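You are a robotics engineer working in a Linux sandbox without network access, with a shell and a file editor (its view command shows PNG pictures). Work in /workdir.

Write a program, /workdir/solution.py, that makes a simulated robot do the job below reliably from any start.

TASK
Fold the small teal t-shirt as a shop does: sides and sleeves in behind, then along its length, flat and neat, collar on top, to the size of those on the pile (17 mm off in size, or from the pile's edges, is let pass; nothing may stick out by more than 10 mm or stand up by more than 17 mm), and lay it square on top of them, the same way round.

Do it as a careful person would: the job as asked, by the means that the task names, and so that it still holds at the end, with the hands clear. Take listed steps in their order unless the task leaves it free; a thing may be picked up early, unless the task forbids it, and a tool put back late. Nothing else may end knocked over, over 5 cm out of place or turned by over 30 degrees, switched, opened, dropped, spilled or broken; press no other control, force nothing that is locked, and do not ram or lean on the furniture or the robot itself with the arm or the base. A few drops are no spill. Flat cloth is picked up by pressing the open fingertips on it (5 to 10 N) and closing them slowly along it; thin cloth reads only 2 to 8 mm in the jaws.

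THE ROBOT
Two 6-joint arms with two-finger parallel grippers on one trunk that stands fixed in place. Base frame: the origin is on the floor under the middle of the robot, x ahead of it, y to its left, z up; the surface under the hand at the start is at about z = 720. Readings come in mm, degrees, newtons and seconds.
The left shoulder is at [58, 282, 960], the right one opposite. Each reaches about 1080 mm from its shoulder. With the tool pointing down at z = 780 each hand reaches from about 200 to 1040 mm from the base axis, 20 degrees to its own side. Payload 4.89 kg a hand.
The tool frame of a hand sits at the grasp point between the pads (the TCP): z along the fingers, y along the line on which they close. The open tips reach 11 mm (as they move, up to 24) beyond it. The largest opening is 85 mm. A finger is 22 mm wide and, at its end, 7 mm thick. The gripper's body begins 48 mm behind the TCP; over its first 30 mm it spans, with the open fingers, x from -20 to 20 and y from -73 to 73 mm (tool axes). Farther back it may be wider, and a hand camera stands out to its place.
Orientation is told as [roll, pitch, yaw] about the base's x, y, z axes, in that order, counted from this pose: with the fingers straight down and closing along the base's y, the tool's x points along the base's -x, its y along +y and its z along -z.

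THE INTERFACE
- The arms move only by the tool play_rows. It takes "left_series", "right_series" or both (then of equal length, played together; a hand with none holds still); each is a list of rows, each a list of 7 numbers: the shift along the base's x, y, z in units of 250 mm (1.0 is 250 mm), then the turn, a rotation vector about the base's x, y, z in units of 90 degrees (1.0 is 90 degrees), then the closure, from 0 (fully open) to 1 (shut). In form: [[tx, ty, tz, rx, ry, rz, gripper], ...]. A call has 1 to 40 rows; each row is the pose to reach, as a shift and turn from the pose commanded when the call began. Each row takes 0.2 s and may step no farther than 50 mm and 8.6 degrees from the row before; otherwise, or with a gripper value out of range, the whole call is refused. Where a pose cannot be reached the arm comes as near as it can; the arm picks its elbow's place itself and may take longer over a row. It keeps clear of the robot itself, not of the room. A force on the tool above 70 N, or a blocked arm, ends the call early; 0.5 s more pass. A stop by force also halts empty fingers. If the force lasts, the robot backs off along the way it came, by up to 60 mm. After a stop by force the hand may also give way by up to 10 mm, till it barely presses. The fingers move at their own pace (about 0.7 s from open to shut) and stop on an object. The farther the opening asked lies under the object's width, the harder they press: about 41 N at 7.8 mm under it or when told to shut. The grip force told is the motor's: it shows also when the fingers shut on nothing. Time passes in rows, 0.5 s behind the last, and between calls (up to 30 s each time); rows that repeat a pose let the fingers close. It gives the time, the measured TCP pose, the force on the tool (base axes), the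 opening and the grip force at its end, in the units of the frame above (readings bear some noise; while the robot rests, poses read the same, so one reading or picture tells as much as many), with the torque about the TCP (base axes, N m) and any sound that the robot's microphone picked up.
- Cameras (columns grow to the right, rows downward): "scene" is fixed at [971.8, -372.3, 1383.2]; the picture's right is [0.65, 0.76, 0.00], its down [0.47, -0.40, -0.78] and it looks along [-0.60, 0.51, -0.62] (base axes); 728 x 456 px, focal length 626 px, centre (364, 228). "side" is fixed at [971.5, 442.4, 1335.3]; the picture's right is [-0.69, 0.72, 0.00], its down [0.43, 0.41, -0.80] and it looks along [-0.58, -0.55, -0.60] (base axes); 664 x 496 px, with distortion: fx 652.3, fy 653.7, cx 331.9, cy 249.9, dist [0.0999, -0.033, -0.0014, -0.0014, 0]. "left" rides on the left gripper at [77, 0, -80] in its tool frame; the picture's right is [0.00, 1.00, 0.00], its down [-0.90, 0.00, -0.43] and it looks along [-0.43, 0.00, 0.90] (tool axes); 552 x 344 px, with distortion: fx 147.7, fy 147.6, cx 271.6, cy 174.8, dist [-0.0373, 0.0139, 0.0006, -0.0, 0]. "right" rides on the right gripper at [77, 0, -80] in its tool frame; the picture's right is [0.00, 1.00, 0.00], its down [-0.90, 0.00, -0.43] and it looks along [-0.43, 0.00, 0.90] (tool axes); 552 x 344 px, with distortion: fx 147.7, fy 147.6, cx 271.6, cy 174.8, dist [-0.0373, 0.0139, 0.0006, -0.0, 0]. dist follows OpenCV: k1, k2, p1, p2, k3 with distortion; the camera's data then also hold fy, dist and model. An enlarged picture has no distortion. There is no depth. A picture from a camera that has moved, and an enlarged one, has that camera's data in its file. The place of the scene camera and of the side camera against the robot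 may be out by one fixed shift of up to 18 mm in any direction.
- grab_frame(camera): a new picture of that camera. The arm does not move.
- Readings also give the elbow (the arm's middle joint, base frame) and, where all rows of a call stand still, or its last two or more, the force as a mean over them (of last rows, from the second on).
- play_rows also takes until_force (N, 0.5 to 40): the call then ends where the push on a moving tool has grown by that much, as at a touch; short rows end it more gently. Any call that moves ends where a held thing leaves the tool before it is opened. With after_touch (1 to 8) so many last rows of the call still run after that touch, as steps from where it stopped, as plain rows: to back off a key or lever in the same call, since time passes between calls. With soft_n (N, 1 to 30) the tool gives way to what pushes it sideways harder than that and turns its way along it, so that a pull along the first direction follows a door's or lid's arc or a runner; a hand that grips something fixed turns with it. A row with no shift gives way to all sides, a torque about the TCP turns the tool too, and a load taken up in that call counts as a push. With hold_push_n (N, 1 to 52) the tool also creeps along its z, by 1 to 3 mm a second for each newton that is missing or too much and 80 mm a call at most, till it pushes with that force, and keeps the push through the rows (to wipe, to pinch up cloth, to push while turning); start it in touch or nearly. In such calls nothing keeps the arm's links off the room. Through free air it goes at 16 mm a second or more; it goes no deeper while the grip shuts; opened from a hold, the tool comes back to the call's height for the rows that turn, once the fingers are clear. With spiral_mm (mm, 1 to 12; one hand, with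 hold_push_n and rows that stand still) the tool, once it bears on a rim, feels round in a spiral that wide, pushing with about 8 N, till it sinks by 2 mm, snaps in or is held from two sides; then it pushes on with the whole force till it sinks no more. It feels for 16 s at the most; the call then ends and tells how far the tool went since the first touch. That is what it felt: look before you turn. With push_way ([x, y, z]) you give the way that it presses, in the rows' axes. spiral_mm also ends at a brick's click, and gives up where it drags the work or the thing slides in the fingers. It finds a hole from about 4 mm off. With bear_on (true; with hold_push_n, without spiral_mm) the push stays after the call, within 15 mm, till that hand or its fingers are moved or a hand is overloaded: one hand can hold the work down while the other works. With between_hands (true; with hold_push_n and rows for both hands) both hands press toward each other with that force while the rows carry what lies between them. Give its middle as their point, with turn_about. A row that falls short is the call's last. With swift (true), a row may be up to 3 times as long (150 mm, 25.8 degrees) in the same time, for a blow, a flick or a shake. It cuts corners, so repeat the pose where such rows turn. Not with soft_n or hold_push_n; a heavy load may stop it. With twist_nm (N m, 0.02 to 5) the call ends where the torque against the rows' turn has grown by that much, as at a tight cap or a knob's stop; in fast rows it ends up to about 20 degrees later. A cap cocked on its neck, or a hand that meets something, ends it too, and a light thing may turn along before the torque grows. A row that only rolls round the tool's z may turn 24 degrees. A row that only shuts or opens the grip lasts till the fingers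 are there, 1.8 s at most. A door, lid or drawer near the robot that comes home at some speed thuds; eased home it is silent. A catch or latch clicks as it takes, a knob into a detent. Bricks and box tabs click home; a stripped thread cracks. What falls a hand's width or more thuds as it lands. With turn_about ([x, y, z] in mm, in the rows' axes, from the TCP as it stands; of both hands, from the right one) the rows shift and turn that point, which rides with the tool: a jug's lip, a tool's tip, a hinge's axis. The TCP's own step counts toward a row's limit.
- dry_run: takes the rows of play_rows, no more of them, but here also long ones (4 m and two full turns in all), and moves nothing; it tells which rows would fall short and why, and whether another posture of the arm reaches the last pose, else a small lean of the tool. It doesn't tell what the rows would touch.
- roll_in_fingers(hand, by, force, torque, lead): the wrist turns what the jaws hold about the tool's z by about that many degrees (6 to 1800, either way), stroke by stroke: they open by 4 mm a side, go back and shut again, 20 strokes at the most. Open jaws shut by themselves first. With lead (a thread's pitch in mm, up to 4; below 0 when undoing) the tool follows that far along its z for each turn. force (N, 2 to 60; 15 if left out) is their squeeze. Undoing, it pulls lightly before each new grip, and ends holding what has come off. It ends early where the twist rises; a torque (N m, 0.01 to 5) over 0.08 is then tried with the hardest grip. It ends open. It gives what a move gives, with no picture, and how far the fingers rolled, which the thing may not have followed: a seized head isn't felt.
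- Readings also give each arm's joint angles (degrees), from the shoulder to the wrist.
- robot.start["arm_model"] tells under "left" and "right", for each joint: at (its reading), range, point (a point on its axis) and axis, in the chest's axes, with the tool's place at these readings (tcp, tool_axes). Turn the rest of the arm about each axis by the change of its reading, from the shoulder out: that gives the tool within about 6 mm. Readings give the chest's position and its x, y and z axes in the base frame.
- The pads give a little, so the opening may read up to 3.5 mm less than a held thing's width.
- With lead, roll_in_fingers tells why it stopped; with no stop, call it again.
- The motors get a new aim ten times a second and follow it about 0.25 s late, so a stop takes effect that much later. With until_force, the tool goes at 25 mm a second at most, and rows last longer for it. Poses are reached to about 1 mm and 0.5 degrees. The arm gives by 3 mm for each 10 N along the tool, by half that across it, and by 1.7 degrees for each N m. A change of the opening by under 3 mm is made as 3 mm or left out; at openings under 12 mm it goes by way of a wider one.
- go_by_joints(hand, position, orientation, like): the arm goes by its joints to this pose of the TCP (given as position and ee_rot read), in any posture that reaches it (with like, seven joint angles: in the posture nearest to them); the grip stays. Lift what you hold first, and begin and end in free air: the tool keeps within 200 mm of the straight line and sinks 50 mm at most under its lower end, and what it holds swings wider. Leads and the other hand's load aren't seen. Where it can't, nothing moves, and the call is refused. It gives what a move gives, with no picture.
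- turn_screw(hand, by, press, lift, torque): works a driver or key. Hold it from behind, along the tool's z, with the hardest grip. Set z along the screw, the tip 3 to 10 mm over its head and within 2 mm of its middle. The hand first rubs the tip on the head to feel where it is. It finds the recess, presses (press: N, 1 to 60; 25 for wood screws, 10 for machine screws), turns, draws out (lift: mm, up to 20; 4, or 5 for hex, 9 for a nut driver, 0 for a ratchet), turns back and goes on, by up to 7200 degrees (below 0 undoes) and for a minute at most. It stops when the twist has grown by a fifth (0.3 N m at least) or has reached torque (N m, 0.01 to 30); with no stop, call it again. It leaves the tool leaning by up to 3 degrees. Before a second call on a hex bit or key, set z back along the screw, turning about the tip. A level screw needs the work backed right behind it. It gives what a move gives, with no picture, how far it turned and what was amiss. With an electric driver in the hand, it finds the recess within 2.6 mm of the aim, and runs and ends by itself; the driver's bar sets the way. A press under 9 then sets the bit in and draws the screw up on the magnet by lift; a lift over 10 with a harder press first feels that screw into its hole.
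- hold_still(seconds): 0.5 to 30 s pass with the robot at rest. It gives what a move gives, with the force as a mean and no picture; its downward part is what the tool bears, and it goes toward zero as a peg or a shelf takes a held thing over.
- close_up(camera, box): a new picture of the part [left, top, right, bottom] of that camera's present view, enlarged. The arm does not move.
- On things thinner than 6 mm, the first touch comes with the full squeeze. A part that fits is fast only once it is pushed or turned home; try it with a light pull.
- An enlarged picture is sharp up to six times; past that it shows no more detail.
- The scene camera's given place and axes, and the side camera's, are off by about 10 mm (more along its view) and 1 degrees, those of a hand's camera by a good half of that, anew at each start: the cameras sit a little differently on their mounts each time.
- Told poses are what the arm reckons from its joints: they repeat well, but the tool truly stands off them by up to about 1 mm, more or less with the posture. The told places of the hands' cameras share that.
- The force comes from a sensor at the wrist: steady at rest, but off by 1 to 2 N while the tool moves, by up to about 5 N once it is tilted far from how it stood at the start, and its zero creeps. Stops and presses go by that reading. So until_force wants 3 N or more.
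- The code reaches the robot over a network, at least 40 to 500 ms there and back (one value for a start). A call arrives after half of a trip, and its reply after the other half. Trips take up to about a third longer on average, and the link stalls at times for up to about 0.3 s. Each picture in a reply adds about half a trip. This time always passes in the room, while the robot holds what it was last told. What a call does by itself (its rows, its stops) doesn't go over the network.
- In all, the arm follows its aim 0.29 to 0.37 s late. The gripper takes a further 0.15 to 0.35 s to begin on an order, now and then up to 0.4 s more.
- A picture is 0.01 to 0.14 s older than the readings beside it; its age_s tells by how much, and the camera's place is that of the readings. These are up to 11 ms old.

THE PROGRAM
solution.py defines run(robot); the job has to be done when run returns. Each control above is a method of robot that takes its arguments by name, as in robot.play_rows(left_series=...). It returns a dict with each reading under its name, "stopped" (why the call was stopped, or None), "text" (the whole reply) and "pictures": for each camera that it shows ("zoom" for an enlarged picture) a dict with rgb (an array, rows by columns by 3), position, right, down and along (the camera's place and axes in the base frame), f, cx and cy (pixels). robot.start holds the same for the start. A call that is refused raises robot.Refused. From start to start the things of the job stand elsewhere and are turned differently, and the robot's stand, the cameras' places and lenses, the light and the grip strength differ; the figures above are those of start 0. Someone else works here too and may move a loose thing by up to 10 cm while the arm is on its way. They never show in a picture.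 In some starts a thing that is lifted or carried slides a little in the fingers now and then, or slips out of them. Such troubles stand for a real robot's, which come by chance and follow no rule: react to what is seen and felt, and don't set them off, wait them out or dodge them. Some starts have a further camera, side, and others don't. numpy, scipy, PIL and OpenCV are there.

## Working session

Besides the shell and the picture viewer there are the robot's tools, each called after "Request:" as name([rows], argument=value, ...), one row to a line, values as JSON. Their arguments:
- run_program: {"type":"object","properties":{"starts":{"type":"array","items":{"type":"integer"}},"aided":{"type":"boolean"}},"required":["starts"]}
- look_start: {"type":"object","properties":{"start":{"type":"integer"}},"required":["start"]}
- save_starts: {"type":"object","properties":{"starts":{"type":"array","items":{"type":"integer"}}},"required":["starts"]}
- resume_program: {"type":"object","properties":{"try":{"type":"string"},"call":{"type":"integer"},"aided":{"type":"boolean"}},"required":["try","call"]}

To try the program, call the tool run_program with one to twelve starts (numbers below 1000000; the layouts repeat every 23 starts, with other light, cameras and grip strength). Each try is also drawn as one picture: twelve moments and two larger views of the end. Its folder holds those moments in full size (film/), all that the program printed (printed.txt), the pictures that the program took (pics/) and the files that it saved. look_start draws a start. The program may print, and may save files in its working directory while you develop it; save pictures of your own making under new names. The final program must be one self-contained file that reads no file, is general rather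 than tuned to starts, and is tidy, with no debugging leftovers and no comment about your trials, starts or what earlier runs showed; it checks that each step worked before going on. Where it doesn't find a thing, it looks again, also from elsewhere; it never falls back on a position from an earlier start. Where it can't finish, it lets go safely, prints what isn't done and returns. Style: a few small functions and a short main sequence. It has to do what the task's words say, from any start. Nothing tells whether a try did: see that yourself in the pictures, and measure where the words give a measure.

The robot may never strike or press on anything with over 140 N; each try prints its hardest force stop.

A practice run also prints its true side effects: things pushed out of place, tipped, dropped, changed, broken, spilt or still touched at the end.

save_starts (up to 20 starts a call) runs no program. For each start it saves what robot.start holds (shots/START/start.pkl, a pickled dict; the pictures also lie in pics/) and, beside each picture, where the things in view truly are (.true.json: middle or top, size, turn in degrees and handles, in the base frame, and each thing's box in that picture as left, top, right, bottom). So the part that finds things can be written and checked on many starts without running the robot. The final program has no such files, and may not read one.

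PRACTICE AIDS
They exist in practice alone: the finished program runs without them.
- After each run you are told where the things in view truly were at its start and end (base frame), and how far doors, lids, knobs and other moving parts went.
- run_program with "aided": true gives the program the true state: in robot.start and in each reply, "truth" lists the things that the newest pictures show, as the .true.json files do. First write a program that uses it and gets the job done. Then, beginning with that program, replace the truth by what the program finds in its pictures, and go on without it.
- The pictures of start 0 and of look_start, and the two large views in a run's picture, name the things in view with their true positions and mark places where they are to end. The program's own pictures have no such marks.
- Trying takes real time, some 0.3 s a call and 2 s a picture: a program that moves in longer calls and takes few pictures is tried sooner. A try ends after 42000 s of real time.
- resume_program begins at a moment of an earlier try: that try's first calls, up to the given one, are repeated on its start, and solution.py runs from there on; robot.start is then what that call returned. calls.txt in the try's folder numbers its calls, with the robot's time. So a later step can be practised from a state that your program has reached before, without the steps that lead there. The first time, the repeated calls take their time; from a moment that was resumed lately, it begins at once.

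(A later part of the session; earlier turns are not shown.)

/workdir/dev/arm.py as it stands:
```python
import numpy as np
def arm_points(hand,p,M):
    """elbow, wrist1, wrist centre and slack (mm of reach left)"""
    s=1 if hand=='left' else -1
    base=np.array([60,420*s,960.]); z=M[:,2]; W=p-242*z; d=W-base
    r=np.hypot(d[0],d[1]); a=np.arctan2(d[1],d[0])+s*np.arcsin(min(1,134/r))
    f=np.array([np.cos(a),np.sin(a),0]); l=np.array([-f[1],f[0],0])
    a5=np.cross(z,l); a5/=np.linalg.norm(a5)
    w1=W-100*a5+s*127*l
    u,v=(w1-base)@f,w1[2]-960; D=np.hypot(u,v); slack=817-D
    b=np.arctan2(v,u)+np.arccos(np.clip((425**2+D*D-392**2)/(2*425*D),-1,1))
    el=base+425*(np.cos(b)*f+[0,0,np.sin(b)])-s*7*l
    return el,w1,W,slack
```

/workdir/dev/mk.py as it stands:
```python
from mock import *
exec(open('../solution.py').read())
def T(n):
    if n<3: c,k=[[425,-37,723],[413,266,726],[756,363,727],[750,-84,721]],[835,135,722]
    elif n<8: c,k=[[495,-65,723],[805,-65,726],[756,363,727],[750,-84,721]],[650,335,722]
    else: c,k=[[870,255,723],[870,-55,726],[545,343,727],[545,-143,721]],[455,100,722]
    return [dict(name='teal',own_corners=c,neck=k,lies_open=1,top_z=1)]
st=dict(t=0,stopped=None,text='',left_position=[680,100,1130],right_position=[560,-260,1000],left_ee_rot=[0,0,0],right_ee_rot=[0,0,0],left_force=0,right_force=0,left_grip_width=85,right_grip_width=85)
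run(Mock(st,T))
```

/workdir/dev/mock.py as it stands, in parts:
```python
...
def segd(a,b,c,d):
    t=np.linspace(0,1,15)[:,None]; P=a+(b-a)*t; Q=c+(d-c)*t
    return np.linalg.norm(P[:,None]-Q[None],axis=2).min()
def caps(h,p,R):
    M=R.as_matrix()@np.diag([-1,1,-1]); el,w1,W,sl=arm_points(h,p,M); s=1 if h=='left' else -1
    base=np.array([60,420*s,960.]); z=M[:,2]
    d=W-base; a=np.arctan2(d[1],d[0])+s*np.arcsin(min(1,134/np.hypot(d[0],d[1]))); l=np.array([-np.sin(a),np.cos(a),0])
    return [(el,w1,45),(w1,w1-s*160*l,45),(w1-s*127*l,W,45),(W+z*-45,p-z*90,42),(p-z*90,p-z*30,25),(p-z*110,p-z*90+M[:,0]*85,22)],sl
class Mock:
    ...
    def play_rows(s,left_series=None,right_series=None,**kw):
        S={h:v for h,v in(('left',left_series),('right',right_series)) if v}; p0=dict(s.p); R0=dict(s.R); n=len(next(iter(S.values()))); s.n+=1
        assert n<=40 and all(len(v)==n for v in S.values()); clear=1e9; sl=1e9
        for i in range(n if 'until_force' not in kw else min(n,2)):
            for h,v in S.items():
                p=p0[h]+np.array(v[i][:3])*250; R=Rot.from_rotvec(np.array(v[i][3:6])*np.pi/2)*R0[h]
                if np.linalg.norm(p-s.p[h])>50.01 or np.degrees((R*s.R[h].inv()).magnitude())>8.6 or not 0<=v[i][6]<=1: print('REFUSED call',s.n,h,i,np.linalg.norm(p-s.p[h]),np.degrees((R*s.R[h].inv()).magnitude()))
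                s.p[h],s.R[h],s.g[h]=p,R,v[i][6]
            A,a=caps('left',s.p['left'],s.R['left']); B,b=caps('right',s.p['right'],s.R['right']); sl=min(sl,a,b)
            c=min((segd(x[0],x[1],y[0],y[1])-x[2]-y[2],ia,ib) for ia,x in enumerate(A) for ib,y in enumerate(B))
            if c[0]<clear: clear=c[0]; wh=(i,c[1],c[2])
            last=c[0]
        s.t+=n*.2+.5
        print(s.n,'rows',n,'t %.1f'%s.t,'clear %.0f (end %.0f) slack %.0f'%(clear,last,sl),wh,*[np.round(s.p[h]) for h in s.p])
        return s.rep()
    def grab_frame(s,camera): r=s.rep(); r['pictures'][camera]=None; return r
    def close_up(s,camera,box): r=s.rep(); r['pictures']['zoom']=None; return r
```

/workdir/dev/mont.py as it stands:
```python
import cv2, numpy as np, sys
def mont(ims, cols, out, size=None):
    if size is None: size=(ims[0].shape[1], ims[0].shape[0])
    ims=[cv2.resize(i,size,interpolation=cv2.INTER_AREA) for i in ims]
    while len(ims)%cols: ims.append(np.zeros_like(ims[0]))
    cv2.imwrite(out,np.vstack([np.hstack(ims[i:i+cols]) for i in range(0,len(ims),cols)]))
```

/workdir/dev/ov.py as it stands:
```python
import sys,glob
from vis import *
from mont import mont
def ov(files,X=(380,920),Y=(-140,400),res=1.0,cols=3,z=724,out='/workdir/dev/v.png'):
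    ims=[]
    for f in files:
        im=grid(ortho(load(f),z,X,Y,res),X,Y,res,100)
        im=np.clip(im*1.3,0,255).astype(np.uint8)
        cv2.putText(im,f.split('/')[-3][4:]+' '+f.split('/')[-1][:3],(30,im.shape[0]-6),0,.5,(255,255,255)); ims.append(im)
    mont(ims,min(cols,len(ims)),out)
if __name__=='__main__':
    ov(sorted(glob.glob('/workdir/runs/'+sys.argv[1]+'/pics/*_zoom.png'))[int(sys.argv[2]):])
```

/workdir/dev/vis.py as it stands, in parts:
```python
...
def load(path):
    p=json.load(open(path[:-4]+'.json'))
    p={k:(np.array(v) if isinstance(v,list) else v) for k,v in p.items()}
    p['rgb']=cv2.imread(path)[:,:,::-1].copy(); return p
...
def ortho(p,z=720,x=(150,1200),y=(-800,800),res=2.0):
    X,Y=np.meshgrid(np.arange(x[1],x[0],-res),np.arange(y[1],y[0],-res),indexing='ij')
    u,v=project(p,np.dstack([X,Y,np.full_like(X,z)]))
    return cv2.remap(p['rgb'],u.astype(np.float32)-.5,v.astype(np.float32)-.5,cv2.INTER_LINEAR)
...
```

View /workdir/dev/v2.png

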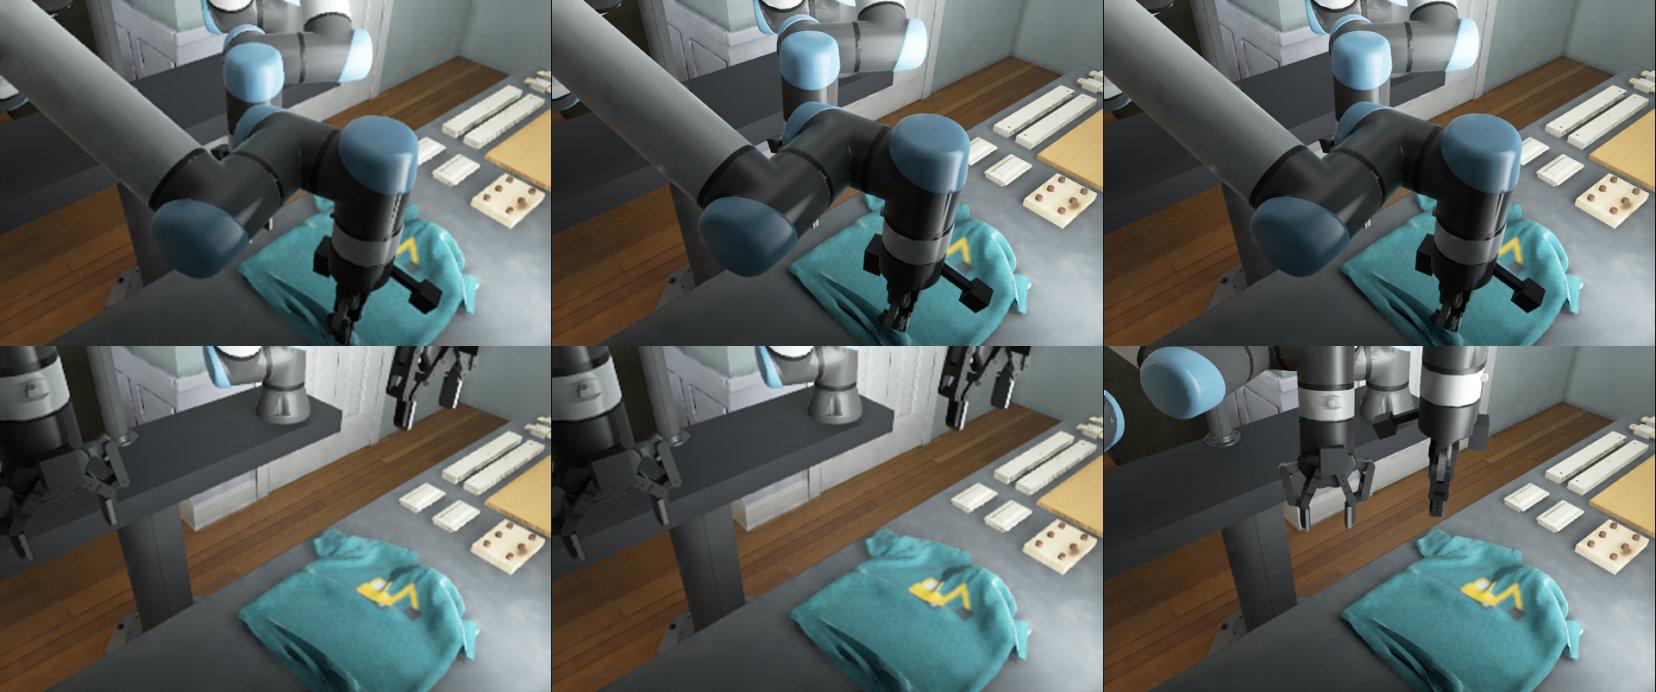

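```bash
cd /workdir
cat > dev/lib2.py <<'EOF'
import time
import numpy as np, cv2
from scipy.spatial.transform import Rotation
HANDS=('left','right'); SIDE={'left':1,'right':-1}
TABLE=720.0; FINGER=24.0
T0=time.time()
def note(*a):
    with open('log.txt','a') as f: print(*a,file=f)
def unit(v): return np.asarray(v,float)/np.linalg.norm(v)
def perp(v): return np.array([-v[1],v[0]])
def heading(v): return np.degrees(np.arctan2(v[1],v[0]))
def toward(a): return np.array([np.cos(np.radians(a)),np.sin(np.radians(a))])
def pose(xy,height,yaw=0.0,tilt=(0,0),gap=0.0): return np.array([xy[0],xy[1],TABLE+height,yaw,tilt[0],tilt[1],gap],float)
def arm_base(hand): return np.array([60.0,420.0*SIDE[hand],960.0])
def tool_pose(poses):
    turn=Rotation.from_rotvec(poses[:,[5,4,4]]*[1,-1,0],degrees=True)*Rotation.from_rotvec(poses[:,[3,3,3]]*[0,0,1],degrees=True)
    axes=turn.as_matrix(); tcp=poses[:,:3]+FINGER*axes[:,:,2]
    tcp[:,2]+=9*np.abs(axes[:,2,0])
    return tcp,turn
def spare_reach(hand,poses):
    tcp,turn=tool_pose(poses); back=turn.as_matrix()[:,:,2]
    wrist=tcp+242*back-arm_base(hand)
    a=np.arctan2(wrist[:,1],wrist[:,0])+SIDE[hand]*np.arcsin(np.minimum(1,134/np.hypot(wrist[:,0],wrist[:,1])))
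    across=np.c_[-np.sin(a),np.cos(a),0*a]; link=np.cross(across,back)
    end=wrist-100*link/np.linalg.norm(link,axis=1,keepdims=True)
    return 817-np.hypot(end[:,0]*np.cos(a)+end[:,1]*np.sin(a),end[:,2])
def leaned(hand,poses,margin=10):
    poses=np.array(poses,float); out=poses[:,:2]-arm_base(hand)[:2]; out/=np.linalg.norm(out,axis=1,keepdims=True)
    for _ in range(150):
        short=(spare_reach(hand,poses)<margin)&((poses[:,4:6]*out).sum(1)<70)
        if not short.any(): break
        poses[short,4:6]+=0.5*out[short]
    return poses
def jaw_yaw(axis,near):
    return (heading(axis)-90-near+90)%180-90+near
class Arms:
    def __init__(s,robot):
        s.robot=robot; s.reading=robot.start; s.truth=None; s.at={}
        for h in HANDS: s.resync(h,s.reading[h+'_grip_width'] if s.reading[h+'_grip_width']>12 else 0)
        s.log('start')
    def resync(s,h,gap):
        turn=Rotation.from_euler('xyz',s.reading[h+'_ee_rot'],degrees=True); axes=turn.as_matrix(); back=axes[:,2]
        tilt=-back[:2]*np.degrees(np.arccos(min(1,back[2])))/max(np.hypot(*back[:2]),1e-9)
        yaw=(Rotation.from_rotvec([tilt[1],-tilt[0],0],degrees=True).inv()*turn).as_rotvec(degrees=True)[2]
        tip=np.array(s.reading[h+'_position'])-FINGER*back-[0,0,9*abs(axes[2,0])]
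        s.at[h]=np.array([*tip,yaw,*tilt,min(gap,85)])
    def log(s,tag=''):
        l=s.reading
        note(f"[{time.time()-T0:5.0f}s t={l['t']:.1f}] {tag} {(l['stopped'] or '')[:70]}",*[f"{h[0]}:{np.round(l[h+'_position']).astype(int)} {np.round(l[h+'_ee_rot']).astype(int)} F{l[h+'_force']} w{l[h+'_grip_width']}" for h in HANDS])
        if 'short' in l['text']: note('   ',[x for x in l['text'].split('\n') if 'short' in x])
        s.tr(l)
    def tr(s,l):
        for t in l.get('truth',[]) or []:
            if 'teal' in t['name']:
                if s.truth is None or t['own_corners']!=s.truth['own_corners']: note('      T',np.array(t['own_corners']).astype(int).tolist(),'neck',t['neck'],'open',t['lies_open'],'top',t['top_z'])
                s.truth=t
    def plan(s,ways,step=48):
        rows={h:[] for h in ways}; last={h:s.at[h] for h in ways}
        for i in range(len(next(iter(ways.values())))):
            limit=step[i] if isinstance(step,list) else step
            fine={h:leaned(h,np.linspace(last[h],ways[h][i],201)) for h in ways}; cost=np.zeros(200)
            for h in ways:
                tcp,turn=tool_pose(fine[h])
                cost=np.maximum(cost,np.linalg.norm(np.diff(tcp,axis=0),axis=1)/limit)
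                cost=np.maximum(cost,np.degrees((turn[1:]*turn[:-1].inv()).magnitude())/7.6)
                last[h]=ways[h][i]
            total=np.r_[0,np.cumsum(cost+1e-9)]; n=int(np.ceil(total[-1]))
            for h in ways:
                rows[h]+=list(np.stack([np.interp(np.arange(1,n+1)*total[-1]/n,total,c) for c in fine[h].T],1))
        return {h:np.array(r) for h,r in rows.items()}
    def series(s,rows):
        out={}
        for h,r in rows.items():
            tcp,turn=tool_pose(np.vstack([s.at[h],r]))
            out[h+'_series']=np.c_[(tcp[1:]-tcp[0])/250,(turn[1:]*turn[0].inv()).as_rotvec(degrees=True)/90,np.clip(1-r[:,6]/85,0,1)].tolist()
        return out
    def move(s,ways,step=48,tag='',**options):
        rows=s.plan(ways,step)
        for i in range(0,len(next(iter(rows.values()))),40):
            part={h:r[i:i+40] for h,r in rows.items()}
            s.reading=s.robot.play_rows(**s.series(part),**options); s.log(tag)
            s.at.update({h:r[-1] for h,r in part.items()})
            off=max(np.linalg.norm(tool_pose(r[-1:])[0][0]-s.reading[h+'_position']) for h,r in part.items())
            if s.reading['stopped'] or off>15 or 'short' in s.reading['text']:
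                for h in part: s.resync(h,s.at[h][6])
                return False
        return True
    def shifted(s,h,xy=(0,0),up=0,gap=None):
        p=s.at[h]+[xy[0],xy[1],up,0,0,0,0]
        if gap is not None: p[6]=gap
        return p
    def pic(s,cam,box=None):
        rep=s.robot.grab_frame(camera=cam) if box is None else s.robot.close_up(camera=cam,box=list(box))
        s.tr(rep)
        return rep['pictures'].get('zoom') if box is not None else rep['pictures'][cam]
EOF
cat > dev/e3.py <<'EOF'
PARK={'left':pose((520,400),300,gap=85),'right':pose((520,-300),300,gap=85)}
def up(b,h,z): return b.shifted(h,up=max(0,TABLE+z-b.at[h][2]))
def look(b,x=680,y=110):
    b.move({'left':[up(b,'left',90),pose((x,y),385,gap=85)],'right':[up(b,'right',90),PARK['right']]},tag='look')
    b.pic('left',[130,24,422,208]); b.pic('side')
def down(b,G,w,tag):
    W={}
    for h in HANDS:
        if h in G:
            g=leaned(h,[G[h]],14)[0]; g[6]=w; g[2]+=np.interp(w,[30,47,65],[1.6,0.5,-3.5])
            W[h]=[g+[0,0,70,0,0,0,0],g+[0,0,18,0,0,0,0],g,g]
        else: W[h]=[PARK[h]]*4
    b.move(W,step=[48,48,11,48],tag=tag+' down')
def pair(c,z,hd,d,tilt=0):
    f=toward(hd)
    return {h:pose(np.array(c)+SIDE[h]*d/2*perp(f),z,hd-90*SIDE[h],f*tilt) for h in HANDS}
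def seq(b,poses,**kw): return b.move({h:[p[h] for p in poses] for h in HANDS},**kw)
def shut(b): return {h:b.shifted(h,gap=0) for h in HANDS}
def hem_grasp(b,hd,inn,tag):
    c=np.array(b.truth['own_corners'])[:2,:2]; f=toward(hd)
    c=c[np.argsort(-c@perp(f))]; u=unit(c[0]-c[1]); f=-perp(u); hd=heading(f)
    down(b,{h:pose(p+f*inn-SIDE[h]*u*18,0,hd-90*SIDE[h]) for h,p in zip(HANDS,c)},36,tag)
    return c.mean(0),hd,np.linalg.norm(c[0]-c[1])-36
def stretch(b,c,z,hd,d):
    seq(b,[pair(c,z,hd,d+70)],step=5,tag='stretch',until_force=3)
    d=np.linalg.norm(b.at['left'][:2]-b.at['right'][:2])-8; note('d',d); return d
def frame(b):
    c=np.array(b.truth['own_corners'])[:,:2]; o=c[:2].mean(0); v=unit(np.array(b.truth['neck'][:2])-o)
    return o,perp(v),v,c
def release(b,D,tag,gap=36):
    b.move({h:[b.shifted(h,gap=gap),b.shifted(h,d*25,15,gap),b.shifted(h,d*30,70,gap)] for h,d in D.items()},tag=tag+' open')
def fold(b,J,tag,tilt=15):
    down(b,{h:j[0] for h,j in J.items()},32,tag)
    n=int(max(np.linalg.norm((q-p)[:2]) for p,q in J.values())/24); P={}; D={}
    for h,(p,q) in J.items():
        p=b.shifted(h,gap=0); D[h]=unit((q-p)[:2]); r=np.linalg.norm((q-p)[:2])/2; q=q.copy(); q[4:6]-=tilt*D[h]; P[h]=[p]
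        for k in range(1,n+1):
            a=np.pi*k/n; s=(1-np.cos(a))/2*.5+k/n*.5
            P[h].append(p+(q-p)*s+[0,0,.72*r*np.sin(a),0,0,0,0])
    b.move(P,tag=tag+' fold'); b.pic('side'); release(b,D,tag)
def run(robot):
    b=Arms(robot); b.pic('side')
    note(robot.dry_run(left_series=[[0,-1.2,0,0,0,0,0]],right_series=[[0,.5,0,0,0,0,0]])); note(robot.dry_run(left_series=[[0,0.1,0,0,0,0,0]]))
    c,hd,d=hem_grasp(b,0,15,'a'); y0=105
    seq(b,[shut(b),pair(c+[30,0],100,hd,d),pair([520,y0],300,0,d),pair([430,y0],450,0,d)],tag='lift')
    d=stretch(b,[430,y0],450,0,d); b.pic('scene'); b.pic('side')
    seq(b,[pair([x,y0],z,0,d,t) for x,z,t in [(340,380,0),(350,110,0),(470,40,-15),(750,20,-15),(870,8,-15)]],tag='lay')
    release(b,{h:toward(0) for h in HANDS},'lay',44); look(b)
    for k,(far,near) in enumerate([('left','right'),('right','left')]):
        if k==0: o,u,v,c=frame(b)
        else: c=frame(b)[3]
        U=u*np.sign(u[1])*SIDE[far]
        tip=c[2+np.argmax(c[2:]@U)]; hem=c[np.argmax(c[:2]@U)]
        mir=lambda p,uf:p+U*(2*uf+14-2*((p-o)@U))
        p1=hem+v*25-U*4; p2=tip-14*U-28*v
        a=unit(.87*U-.49*v); a2=unit(.87*U+.49*v); y2=jaw_yaw(a,0); t=perp(a)*np.sign(perp(a)[0])*33
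        J={far:(pose(p1,0,jaw_yaw(U,0)),pose(mir(p1,87),11,jaw_yaw(U,0))),near:(pose(p2,0,y2,t),pose(mir(p2,92),14+5*k,jaw_yaw(a2,y2),(33,0)))}
        if k: b.move({'left':[pose((500,50),250,0,(30,0),85)],'right':[pose((700,-250),250,gap=85)]})
        fold(b,J,'side'+far); look(b)
    n=np.array(b.truth['neck'][:2]); J={}
    for h in HANDS:
        U=u*np.sign(u[1])*SIDE[h]; y=jaw_yaw(v,-90*SIDE[h])
        J[h]=(pose(n+U*68-v*16,0,y,-U*8),pose(o+U*68+v*20,18,y,-U*8))
    fold(b,J,'length',tilt=10); look(b)
    U=u*np.sign(u[1]); p=o+v*90-U*80
    down(b,{'right':pose(p,0,jaw_yaw(U,0))},48,'sled')
    c=np.array([751,-290.]); l=perp(toward(-7))
    W=lambda s,z:pose(c+l*s,z,-7)
    b.move({'right':[b.shifted('right',gap=0),b.shifted('right',-U*30,55,0),W(170,125),W(40,120),W(-50,95),W(-85,74)]},step=25,tag='sled'); b.pic('side'); b.pic('right')
    release(b,{'right':-l*.4},'sled',44)
    b.move({'right':[pose((740,-290),340,gap=85)]})
    b.pic('right',[156,30,396,200]); b.pic('side')
EOF
cat dev/lib2.py dev/e3.py > solution.py; cd dev; sed -i 's/    def grab_frame/    def dry_run(s,**k): return {"text":""}\n    def grab_frame/' mock.py
python3 - <<'EOF'
s=open('mock.py').read()
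s=s.replace("            A,a=caps(","""            for h in S:
                M=s.R[h].as_matrix(); d=s.p[h]+242*M[:,2]-[60,420 if h=='left' else -420,0]; hd=np.arctan2(d[1],d[0])+(1 if h=='left' else -1)*np.arcsin(134/np.hypot(d[0],d[1]))
                l=np.array([-np.sin(hd),np.cos(hd),0]); a5=np.cross(l,M[:,2]); j6=np.degrees(np.arctan2(-a5@M[:,1],a5@M[:,0]))
                if abs(j6)>168: print('J6',h,s.n,i,j6)
            A,a=caps(""")
open('mock.py','w').write(s)
s=open('mk.py').read().replace("elif n<8:","elif n<0:")
open('mk.py','w').write(s)
EOF
python3 mk.py; rm -f log.txt
```

```text
1 rows 18 t 4.1 clear 177 (end 177) slack 134 (12, 2, 2) [429. 249. 745.] [439. -18. 745.]
2 rows 13 t 7.2 clear 172 (end 177) slack 181 (8, 1, 1) [ 430.  239. 1194.] [ 430.  -29. 1194.]
3 rows 8 t 9.3 clear 185 (end 192) slack 183 (0, 1, 2) [ 430.  247. 1194.] [ 430.  -37. 1194.]
4 rows 23 t 14.4 clear 156 (end 177) slack 11 (19, 1, 1) [876. 243. 751.] [872. -35. 752.]
5 rows 5 t 15.9 clear 177 (end 195) slack 11 (0, 1, 1) [904. 244. 822.] [900. -36. 823.]
6 rows 13 t 19.0 clear 196 (end 318) slack 12 (0, 1, 1) [ 680.  110. 1129.] [ 520. -300. 1044.]
7 rows 20 t 23.5 clear 40 (end 83) slack 18 (13, 0, 3) [845. 251. 745.] [562. 335. 747.]
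8 rows 11 t 26.2 clear 40 (end 183) slack 20 (3, 0, 3) [845. 131. 754.] [560.  63. 759.]
9 rows 4 t 27.5 clear 183 (end 183) slack 47 (0, 5, 4) [845. 101. 824.] [560.  33. 829.]
10 rows 10 t 30.0 clear 183 (end 318) slack 46 (0, 5, 4) [ 680.  110. 1129.] [ 520. -300. 1044.]
11 rows 6 t 31.7 clear 225 (end 261) slack 159 (3, 2, 1) [488.  50. 995.] [ 700. -250.  994.]
12 rows 12 t 34.6 clear 38 (end 67) slack 54 (6, 3, 0) [ 562. -135.  747.] [845. -51. 745.]
13 rows 14 t 37.9 clear 58 (end 166) slack 10 (1, 3, 0) [560. 137. 764.] [842.  67. 756.]
14 rows 5 t 39.4 clear 151 (end 151) slack 10 (4, 3, 1) [560. 167. 834.] [840.  96. 826.]
15 rows 13 t 42.5 clear 119 (end 318) slack 12 (3, 3, 1) [ 680.  110. 1129.] [ 520. -300. 1044.]
16 rows 17 t 46.4 clear 84 (end 84) slack 137 (11, 3, 3) [471. 171. 746.] [471.  29. 746.]
17 rows 16 t 50.1 clear 84 (end 88) slack 10 (13, 3, 3) [854. 171. 763.] [853.  28. 763.]
18 rows 5 t 51.6 clear 88 (end 95) slack 10 (0, 3, 3) [884. 171. 833.] [880.  26. 833.]
19 rows 13 t 54.7 clear 95 (end 318) slack 10 (0, 3, 3) [ 680.  110. 1129.] [ 520. -300. 1044.]
20 rows 15 t 58.2 clear 299 (end 356) slack 78 (2, 1, 1) [ 520.  400. 1044.] [780.  20. 744.]
21 rows 22 t 63.1 clear 356 (end 650) slack 83 (0, 3, 1) [ 520.  400. 1044.] [ 741. -374.  818.]
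22 rows 4 t 64.4 clear 641 (end 641) slack 225 (3, 1, 1) [ 520.  400. 1044.] [ 739. -386.  888.]
23 rows 5 t 65.9 clear 546 (end 546) slack 132 (4, 1, 1) [ 520.  400. 1044.] [ 740. -290. 1084.]
```

Request:
resume_program(try="008_start0", call=13, aided=true)

```text
start 0: the program ran to its end; ended at 146 s after 43 calls; force stops 0; side effects: none; picture: runs/012_start0/film.png
truly, at the start (base frame, mm): small teal t-shirt middle [700.0, 25.0, 746.0], its own corners (two of the hem, then the upper outer ends) [[716.0, 13.0, 721.0], [699.0, 78.0, 721.0], [688.0, 119.0, 725.0], [743.0, -65.0, 721.0]], the middle of its top edge [732.0, 135.0, 721.0], 24% lying open; folded t-shirt middle [754.0, -290.0, 772.0], turned -97.0 degrees; folded t-shirt middle [752.0, -295.0, 751.0], turned -96.0 degrees; folded t-shirt middle [757.0, -303.0, 730.0], turned -99.0 degrees; walnut peg middle [700.0, 424.0, 737.0], turned -90.0 degrees; raised panel middle [505.0, 475.0, 729.0], turned -90.0 degrees; raised panel middle [597.0, 475.0, 729.0], turned -90.0 degrees; walnut peg middle [700.0, 470.0, 737.0], turned -90.0 degrees; walnut peg middle [750.0, 424.0, 737.0], turned -90.0 degrees; peg holder middle [725.0, 470.0, 729.0], turned -90.0 degrees; walnut peg middle [750.0, 470.0, 737.0], turned -90.0 degrees; walnut peg middle [700.0, 516.0, 737.0], turned -90.0 degrees
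truly, at the end (base frame, mm): small teal t-shirt middle [749.0, -301.0, 795.0], its own corners (two of the hem, then the upper outer ends) [[826.0, -337.0, 784.0], [843.0, -283.0, 789.0], [747.0, -337.0, 792.0], [702.0, -367.0, 783.0]], the middle of its top edge [836.0, -310.0, 795.0], 28% lying open; folded t-shirt middle [751.0, -312.0, 772.0], turned -99.0 degrees; raised panel middle [505.0, 475.0, 729.0], turned -90.0 degrees; folded t-shirt middle [752.0, -295.0, 751.0], turned -96.0 degrees; raised panel middle [597.0, 475.0, 729.0], turned -90.0 degrees; folded t-shirt middle [757.0, -303.0, 730.0], turned -99.0 degrees; walnut peg middle [700.0, 424.0, 737.0], turned -90.0 degrees; walnut peg middle [700.0, 470.0, 737.0], turned -90.0 degrees; walnut peg middle [700.0, 516.0, 737.0], turned -90.0 degrees; walnut peg middle [750.0, 424.0, 737.0], turned -90.0 degrees; peg holder middle [725.0, 470.0, 729.0], turned -90.0 degrees; walnut peg middle [750.0, 470.0, 737.0], turned -90.0 degrees; walnut peg middle [750.0, 516.0, 737.0], turned -90.0 degrees
```

```bash
cd /workdir; cat runs/012_start0/log.txt | uniq | cut -c1-330; ls runs/012_start0/pics | grep png | tr '\n' ' '; cd dev; python3 -c "
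from ov import *
F=sorted(glob.glob('/workdir/runs/012_start0/pics/*_zoom.png'))
ov(F[1:],X=(380,950),Y=(-420,400),cols=3,res=1.5)"
```

```text
[    2s t=43.6] start  l:[ 680  101 1130] [0 0 0] F[0.3, -0.1, -0.7] w85.2 r:[ 560 -260 1000] [0 0 0] F[0.0, 0.3, -0.1] w85.2
      T [[425, -37, 723], [413, 266, 726], [756, 363, 727], [750, -84, 721]] neck [835.0, 135.0, 722.0] open 0.95 top 744.0
{'stopped': None, 'text': 'left hand would fall short: row 1 (row 1: joint 3 at its end (1 is at the shoulder); short by 85.0 mm and 0.0 degrees; no clear posture reaches the last pose from here; it does with the tool turned by [-21.0, -21.0, 0.0] degrees about the base axes)\nright hand would fall short: row 1 (row 1: the arm w
{'stopped': None, 'text': 'every row is in reach', 'every row is in reach': '', 'truth': [{'name': 'small teal t-shirt', 'centre': [643.0, 126.0, 724.0], 'corners': [[748.0, 371.0, 726.0], [414.0, 271.0, 716.0], [425.0, -37.0, 723.0], [784.0, -60.0, 738.0]], 'top_z': 744.0, 'own_corners': [[425.0, -37.0, 723.0], [413.0, 266.0, 7
[   39s t=49.2] a down  l:[428 248 746] [  0   0 -88] F[-0.2, 0.1, 0.8] w35.5 r:[439 -18 745] [ 0  0 92] F[0.2, 0.1, 2.0] w36.4
      T [[424, -37, 718], [413, 266, 725], [756, 363, 727], [750, -84, 721]] neck [835.0, 135.0, 722.0] open 0.95 top 744.0
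[  150s t=54.3] lift  l:[ 430  239 1194] [  0   0 -90] F[0.6, 0.3, -1.1] w2.4 r:[ 430  -29 1194] [ 0  0 90] F[0.9, 0.5, -0.5] w3.1
      T [[429, -50, 1167], [430, 256, 1173], [400, 296, 835], [429, -92, 840]] neck [381.0, 109.0, 771.0] open 0.16 top 1185.0
[  182s t=56.3] stretch stopped in row 6 (left hand): the force on the tool changed by as much l:[ 430  254 1194] [  0   0 -90] F[0.6, -2.1, -0.8] w2.4 r:[ 430  -43 1194] [ 0  0 90] F[0.0, 2.4, -0.2] w3.1
      T [[429, -64, 1167], [429, 271, 1172], [412, 274, 832], [444, -77, 838]] neck [420.0, 117.0, 777.0] open 0.13 top 1185.0
d 288.8168865306904
      T [[429, -64, 1167], [430, 271, 1172], [409, 274, 832], [428, -71, 837]] neck [411.0, 116.0, 777.0] open 0.12 top 1185.0
      T [[429, -64, 1167], [430, 271, 1172], [420, 279, 832], [444, -77, 838]] neck [409.0, 116.0, 777.0] open 0.13 top 1185.0
[  309s t=62.7] lay  l:[876 249 752] [-15   0 -90] F[-0.2, -1.6, 0.2] w2.4 r:[873 -42 754] [ 6 -4 90] F[-0.6, 1.7, 1.6] w3.1
      T [[869, -61, 727], [870, 266, 733], [562, 339, 729], [557, -73, 742]] neck [479.0, 101.0, 722.0] open 0.91 top 745.0
[  366s t=65.3] lay open  l:[904 250 823] [-10  -1 -90] F[-0.2, -0.6, 0.2] w44.4 r:[900 -43 823] [ 0 -7 90] F[0.6, 0.2, -0.5] w43.9
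      T [[872, -47, 727], [873, 259, 732], [562, 342, 729], [563, -73, 742]] neck [480.0, 100.0, 722.0] open 0.93 top 744.0
[  385s t=69.7] look  l:[ 680  110 1129] [0 0 0] F[0.6, 0.5, -0.1] w85.2 r:[ 522 -300 1044] [0 0 0] F[0.2, -0.2, 0.0] w85.2
[  429s t=75.4] sideleft down  l:[848 255 746] [0 0 1] F[-0.1, 1.2, 4.5] w31.6 r:[580 335 748] [  0 -33 -29] F[0.5, 0.8, 2.5] w31.6
      T [[872, -47, 727], [872, 257, 730], [561, 342, 728], [563, -73, 742]] neck [480.0, 100.0, 722.0] open 0.93 top 744.0
[  667s t=84.1] sideleft fold  l:[850 139 754] [15  0  1] F[-0.3, 0.7, 2.8] w4.0 r:[582  67 759] [ -4 -36  32] F[2.2, 0.5, 0.0] w1.9
      T [[899, -25, 743], [870, 148, 741], [568, 68, 747], [566, -66, 742]] neck [485.0, 108.0, 722.0] open 0.71 top 756.0
[  746s t=87.1] sideleft open  l:[850 108 824] [15  0  1] F[0.2, -0.5, 0.4] w36.0 r:[582  37 829] [ -4 -36  32] F[1.4, 0.5, -0.8] w36.0
      T [[899, -26, 743], [874, 130, 739], [560, 65, 739], [566, -66, 742]] neck [485.0, 108.0, 722.0] open 0.72 top 758.0
[  763s t=90.2] look  l:[ 680  110 1128] [0 0 0] F[-0.4, -0.4, -0.6] w84.8 r:[ 520 -300 1044] [0 0 0] F[0.4, -0.2, 0.3] w85.2
[  779s t=94.0]   l:[488  50 996] [  0 -30   0] F[0.9, 1.2, 0.9] w84.8 r:[ 700 -251  995] [0 0 0] F[0.1, -0.5, -0.1] w85.2
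[  788s t=96.7] sideright down  l:[582 -59 817] [  0 -33  30] F[0.4, 0.4, 0.3] w31.6 r:[860 -42 831] [0 0 1] F[0.6, 0.2, 0.1] w31.6
    ['right hand out of reach, approached as far as the arm can: row 8 (row 8: the arm would meet the other arm; short by 28.0 mm and 0.0 degrees)']
[  795s t=98.7] sideright fold  l:[582 -47 825] [  1 -32  24] F[1.4, 0.1, 0.8] w0.0 r:[860 -37 833] [0 0 1] F[0.0, -0.4, -0.1] w0.0
    ['right hand out of reach, approached as far as the arm can: row 2 (row 2: the arm would meet the other arm; short by 5.0 mm and 1.0 degrees)']
[  805s t=101.2] sideright open  l:[582 -21 841] [  1 -32  24] F[0.8, 0.7, 1.0] w36.0 r:[860 -37 833] [0 0 1] F[0.0, -0.4, -0.1] w36.0
    ['right hand out of reach, approached as far as the arm can: row 2 (row 2: the arm would meet the other arm; short by 29.0 mm and 0.0 degrees)']
[  815s t=104.3] look  l:[ 680  110 1128] [0 0 0] F[-0.1, 0.2, -0.4] w85.2 r:[ 520 -300 1043] [0 0 0] F[0.0, 0.1, -0.1] w85.2
[  885s t=110.5] length down  l:[500 179 748] [  0  -8 -89] F[-0.3, -0.3, 5.3] w31.9 r:[502  37 747] [ 0 -8 91] F[0.3, -0.9, 2.4] w31.9
[ 1164s t=119.7] length fold  l:[856 177 763] [-10  -7 -89] F[-0.5, -0.3, 2.2] w6.0 r:[856  34 762] [  5 -11  90] F[0.4, 0.3, 0.0] w1.9
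      T [[884, -30, 743], [870, 126, 731], [785, 64, 725], [707, 32, 742]] neck [838.0, 111.0, 742.0] open 0.35 top 759.0
      T [[886, -30, 743], [870, 126, 731], [785, 64, 725], [707, 32, 742]] neck [838.0, 111.0, 742.0] open 0.35 top 759.0
[ 1247s t=122.6] length open  l:[886 177 833] [-10  -8 -89] F[-0.1, -0.9, 0.1] w36.0 r:[883  32 832] [ -1 -14  91] F[1.2, -0.4, -0.9] w36.0
      T [[887, -30, 743], [871, 125, 731], [785, 64, 725], [704, 32, 740]] neck [843.0, 113.0, 751.0] open 0.36 top 770.0
[ 1260s t=127.2] look  l:[ 680  110 1129] [0 0 0] F[0.6, 0.2, 0.2] w85.2 r:[ 521 -300 1044] [0 0 0] F[-0.3, -0.3, 0.1] w85.2
[ 1298s t=131.9] sled down  l:[ 520  399 1044] [0 0 0] F[-0.4, -0.3, 0.5] w85.2 r:[786  26 747] [0 0 1] F[-1.1, -0.6, 6.7] w48.4
      T [[888, -30, 743], [871, 125, 731], [785, 68, 723], [705, 31, 741]] neck [844.0, 111.0, 751.0] open 0.36 top 771.0
[ 1551s t=138.3] sled  l:[ 520  400 1044] [0 0 0] F[-0.6, -0.4, 0.2] w85.2 r:[ 742 -373  820] [ 0  0 -7] F[1.0, 2.8, 4.6] w7.2
      T [[826, -336, 783], [842, -283, 790], [747, -338, 791], [702, -365, 783]] neck [834.0, -311.0, 796.0] open 0.26 top 828.0
      T [[826, -336, 783], [842, -284, 790], [747, -339, 791], [702, -365, 783]] neck [834.0, -311.0, 796.0] open 0.26 top 828.0
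      T [[826, -336, 783], [842, -284, 790], [747, -339, 791], [702, -366, 783]] neck [834.0, -311.0, 796.0] open 0.26 top 828.0
[ 1714s t=143.3] sled open  l:[ 520  399 1044] [0 0 0] F[-0.3, -0.2, 0.1] w85.2 r:[ 740 -385  888] [ 0  0 -7] F[1.0, -0.6, 0.2] w43.9
      T [[826, -337, 784], [843, -283, 789], [747, -337, 792], [702, -367, 783]] neck [836.0, -310.0, 795.0] open 0.28 top 825.0
[ 1722s t=145.2]   l:[ 520  400 1044] [0 0 0] F[0.1, 0.0, 0.2] w85.2 r:[ 740 -289 1084] [0 0 0] F[0.3, -0.8, -0.3] w85.2
020_zoom.png 021_side.png 029_scene.png 030_side.png 036_zoom.png 037_side.png 042_side.png 046_zoom.png 047_side.png 052_side.png 056_zoom.png 057_side.png 062_side.png 066_zoom.png 067_side.png 071_side.png 072_right.png 075_zoom.png 076_side.png 
```

View /workdir/dev/v.png

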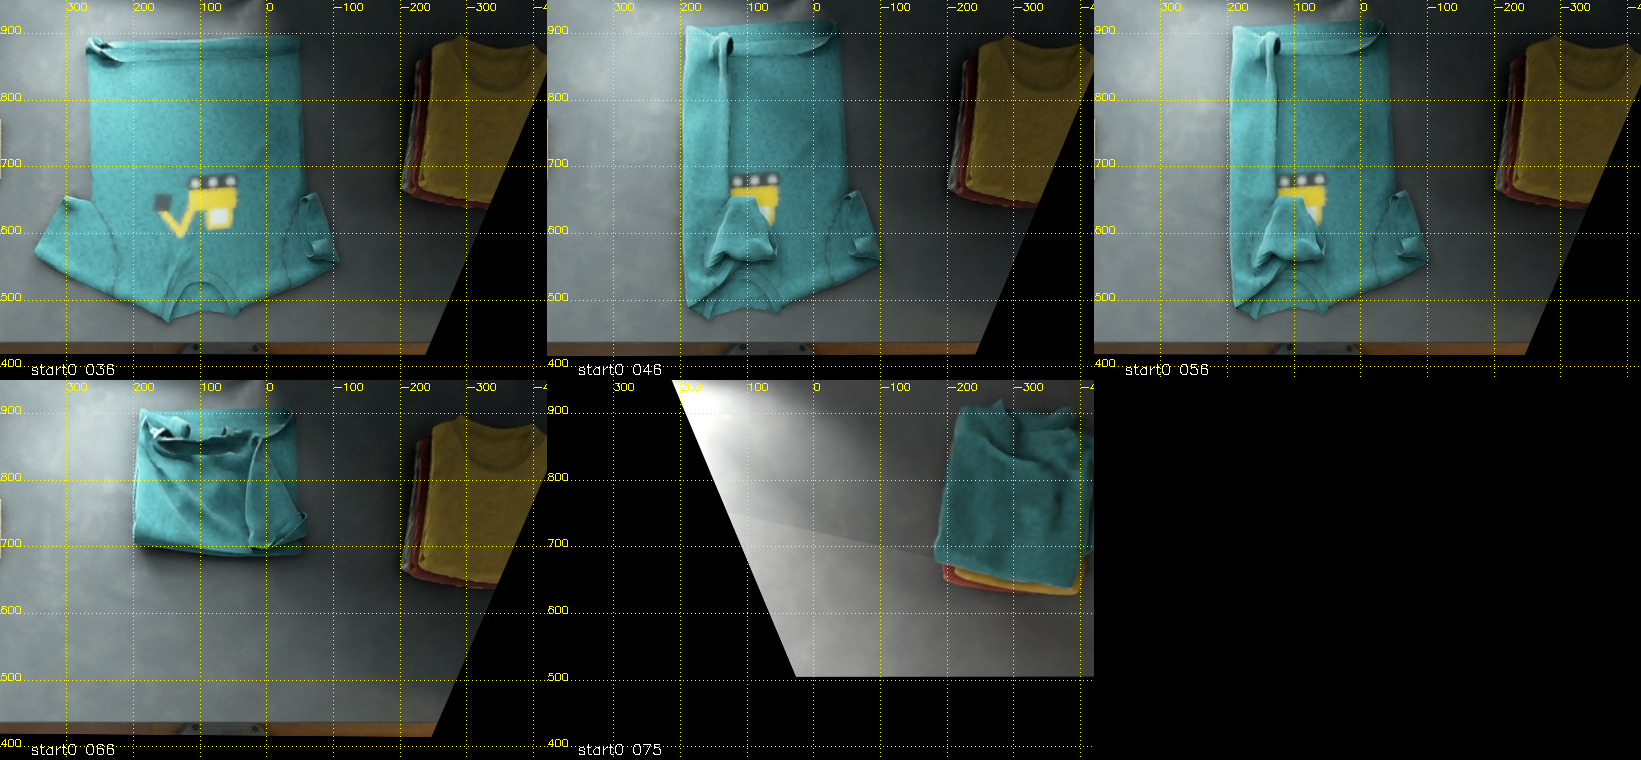

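```bash
cd /workdir/dev; python3 -c "
from ov import *
R='../runs/012_start0/pics/'
def crop(f,x,y,r=70): return np.clip(ortho(load(R+f),730,(x-r,x+r),(y-r*1.4,y+r*1.4),r/190)[:,:,::-1]*1.4,0,255).astype(np.uint8)
ims=[crop('036_zoom.png',600,-70),crop('036_zoom.png',860,210),crop('020_zoom.png',740,-50)]+[cv2.imread(R+f) for f in ['029_scene.png','030_side.png','037_side.png','071_side.png','072_right.png','075_zoom.png']]
mont(ims,3,'v2.png',(552,380))"; sed -n 3p ../runs/012_start0/log.txt | cut -c1-900
```

```text
{'stopped': None, 'text': 'left hand would fall short: row 1 (row 1: joint 3 at its end (1 is at the shoulder); short by 85.0 mm and 0.0 degrees; no clear posture reaches the last pose from here; it does with the tool turned by [-21.0, -21.0, 0.0] degrees about the base axes)\nright hand would fall short: row 1 (row 1: the arm would meet the other arm; short by 26.0 mm and 0.0 degrees; another posture of the arm reaches the last pose)', 'left hand would fall short': 'row 1 (row 1: joint 3 at its end (1 is at the shoulder); short by 85.0 mm and 0.0 degrees; no clear posture reaches the last pose from here; it does with the tool turned by [-21.0, -21.0, 0.0] degrees about the base axes)', 'right hand would fall short': 'row 1 (row 1: the arm would meet the other arm; short by 26.0 mm and 0.0 degrees; another posture of the arm reaches the last pose)', 'truth': [{'name': 'small teal t-shirt
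```

View /workdir/dev/v2.png

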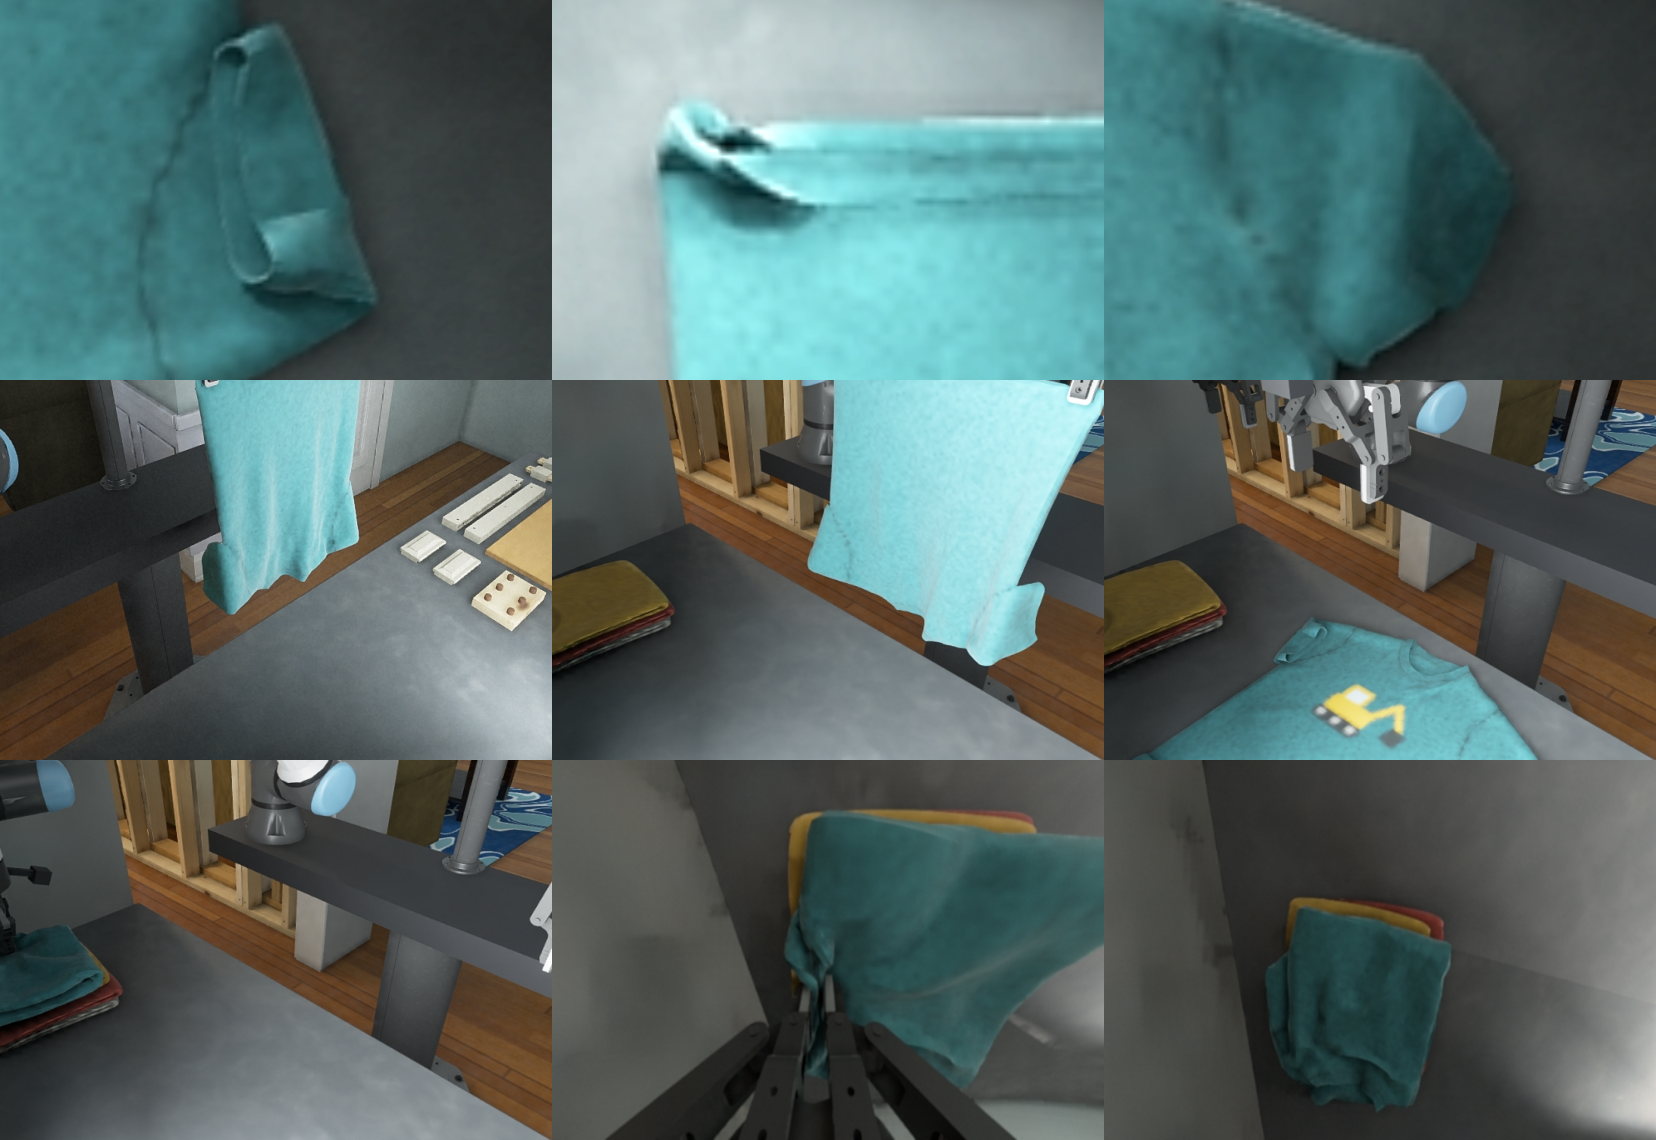

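```bash
cd /workdir/dev; python3 -c "
from mock import *
E=lambda *a:Rot.from_euler('xyz',a,degrees=True)
for l,lr,r,rr in [([582,-59,817.],E(0,-33,30),[860,-42,831.],E(0,0,1)),([582,-21,841.],E(1,-32,24),[860,-37,833.],E(0,0,1)),([848,255,746.],E(0,0,1),[580,335,748.],E(0,-33,-29))]:
  A,a=caps('left',np.array(l),lr); B,b=caps('right',np.array(r),rr)
  print(a,b,sorted((round(segd(x[0],x[1],y[0],y[1])-x[2]-y[2]),ia,ib) for ia,x in enumerate(A) for ib,y in enumerate(B))[:6])
"; grep -A1 sideright ../runs/012_start0/log.txt | cut -c1-400; python3 -c "
from mont import *
R='../runs/012_start0/pics/'
mont([cv2.imread(R+f) for f in ['042_side.png','052_side.png','062_side.png','067_side.png']],2,'v2.png')"
```

```text
246.28566558531122 34.19946647921256 [(81, 3, 0), (98, 2, 0), (171, 1, 0), (176, 4, 5), (177, 3, 5), (195, 3, 1)]
282.1807275354445 31.759170860657264 [(115, 3, 0), (125, 2, 0), (168, 4, 5), (172, 3, 5), (179, 3, 1), (187, 3, 2)]
122.57571461937323 13.069358431297701 [(73, 0, 3), (90, 0, 2), (128, 0, 1), (129, 0, 0), (149, 1, 0), (149, 1, 1)]
[  788s t=96.7] sideright down  l:[582 -59 817] [  0 -33  30] F[0.4, 0.4, 0.3] w31.6 r:[860 -42 831] [0 0 1] F[0.6, 0.2, 0.1] w31.6
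    ['right hand out of reach, approached as far as the arm can: row 8 (row 8: the arm would meet the other arm; short by 28.0 mm and 0.0 degrees)']
[  795s t=98.7] sideright fold  l:[582 -47 825] [  1 -32  24] F[1.4, 0.1, 0.8] w0.0 r:[860 -37 833] [0 0 1] F[0.0, -0.4, -0.1] w0.0
    ['right hand out of reach, approached as far as the arm can: row 2 (row 2: the arm would meet the other arm; short by 5.0 mm and 1.0 degrees)']
[  805s t=101.2] sideright open  l:[582 -21 841] [  1 -32  24] F[0.8, 0.7, 1.0] w36.0 r:[860 -37 833] [0 0 1] F[0.0, -0.4, -0.1] w36.0
    ['right hand out of reach, approached as far as the arm can: row 2 (row 2: the arm would meet the other arm; short by 29.0 mm and 0.0 degrees)']
```

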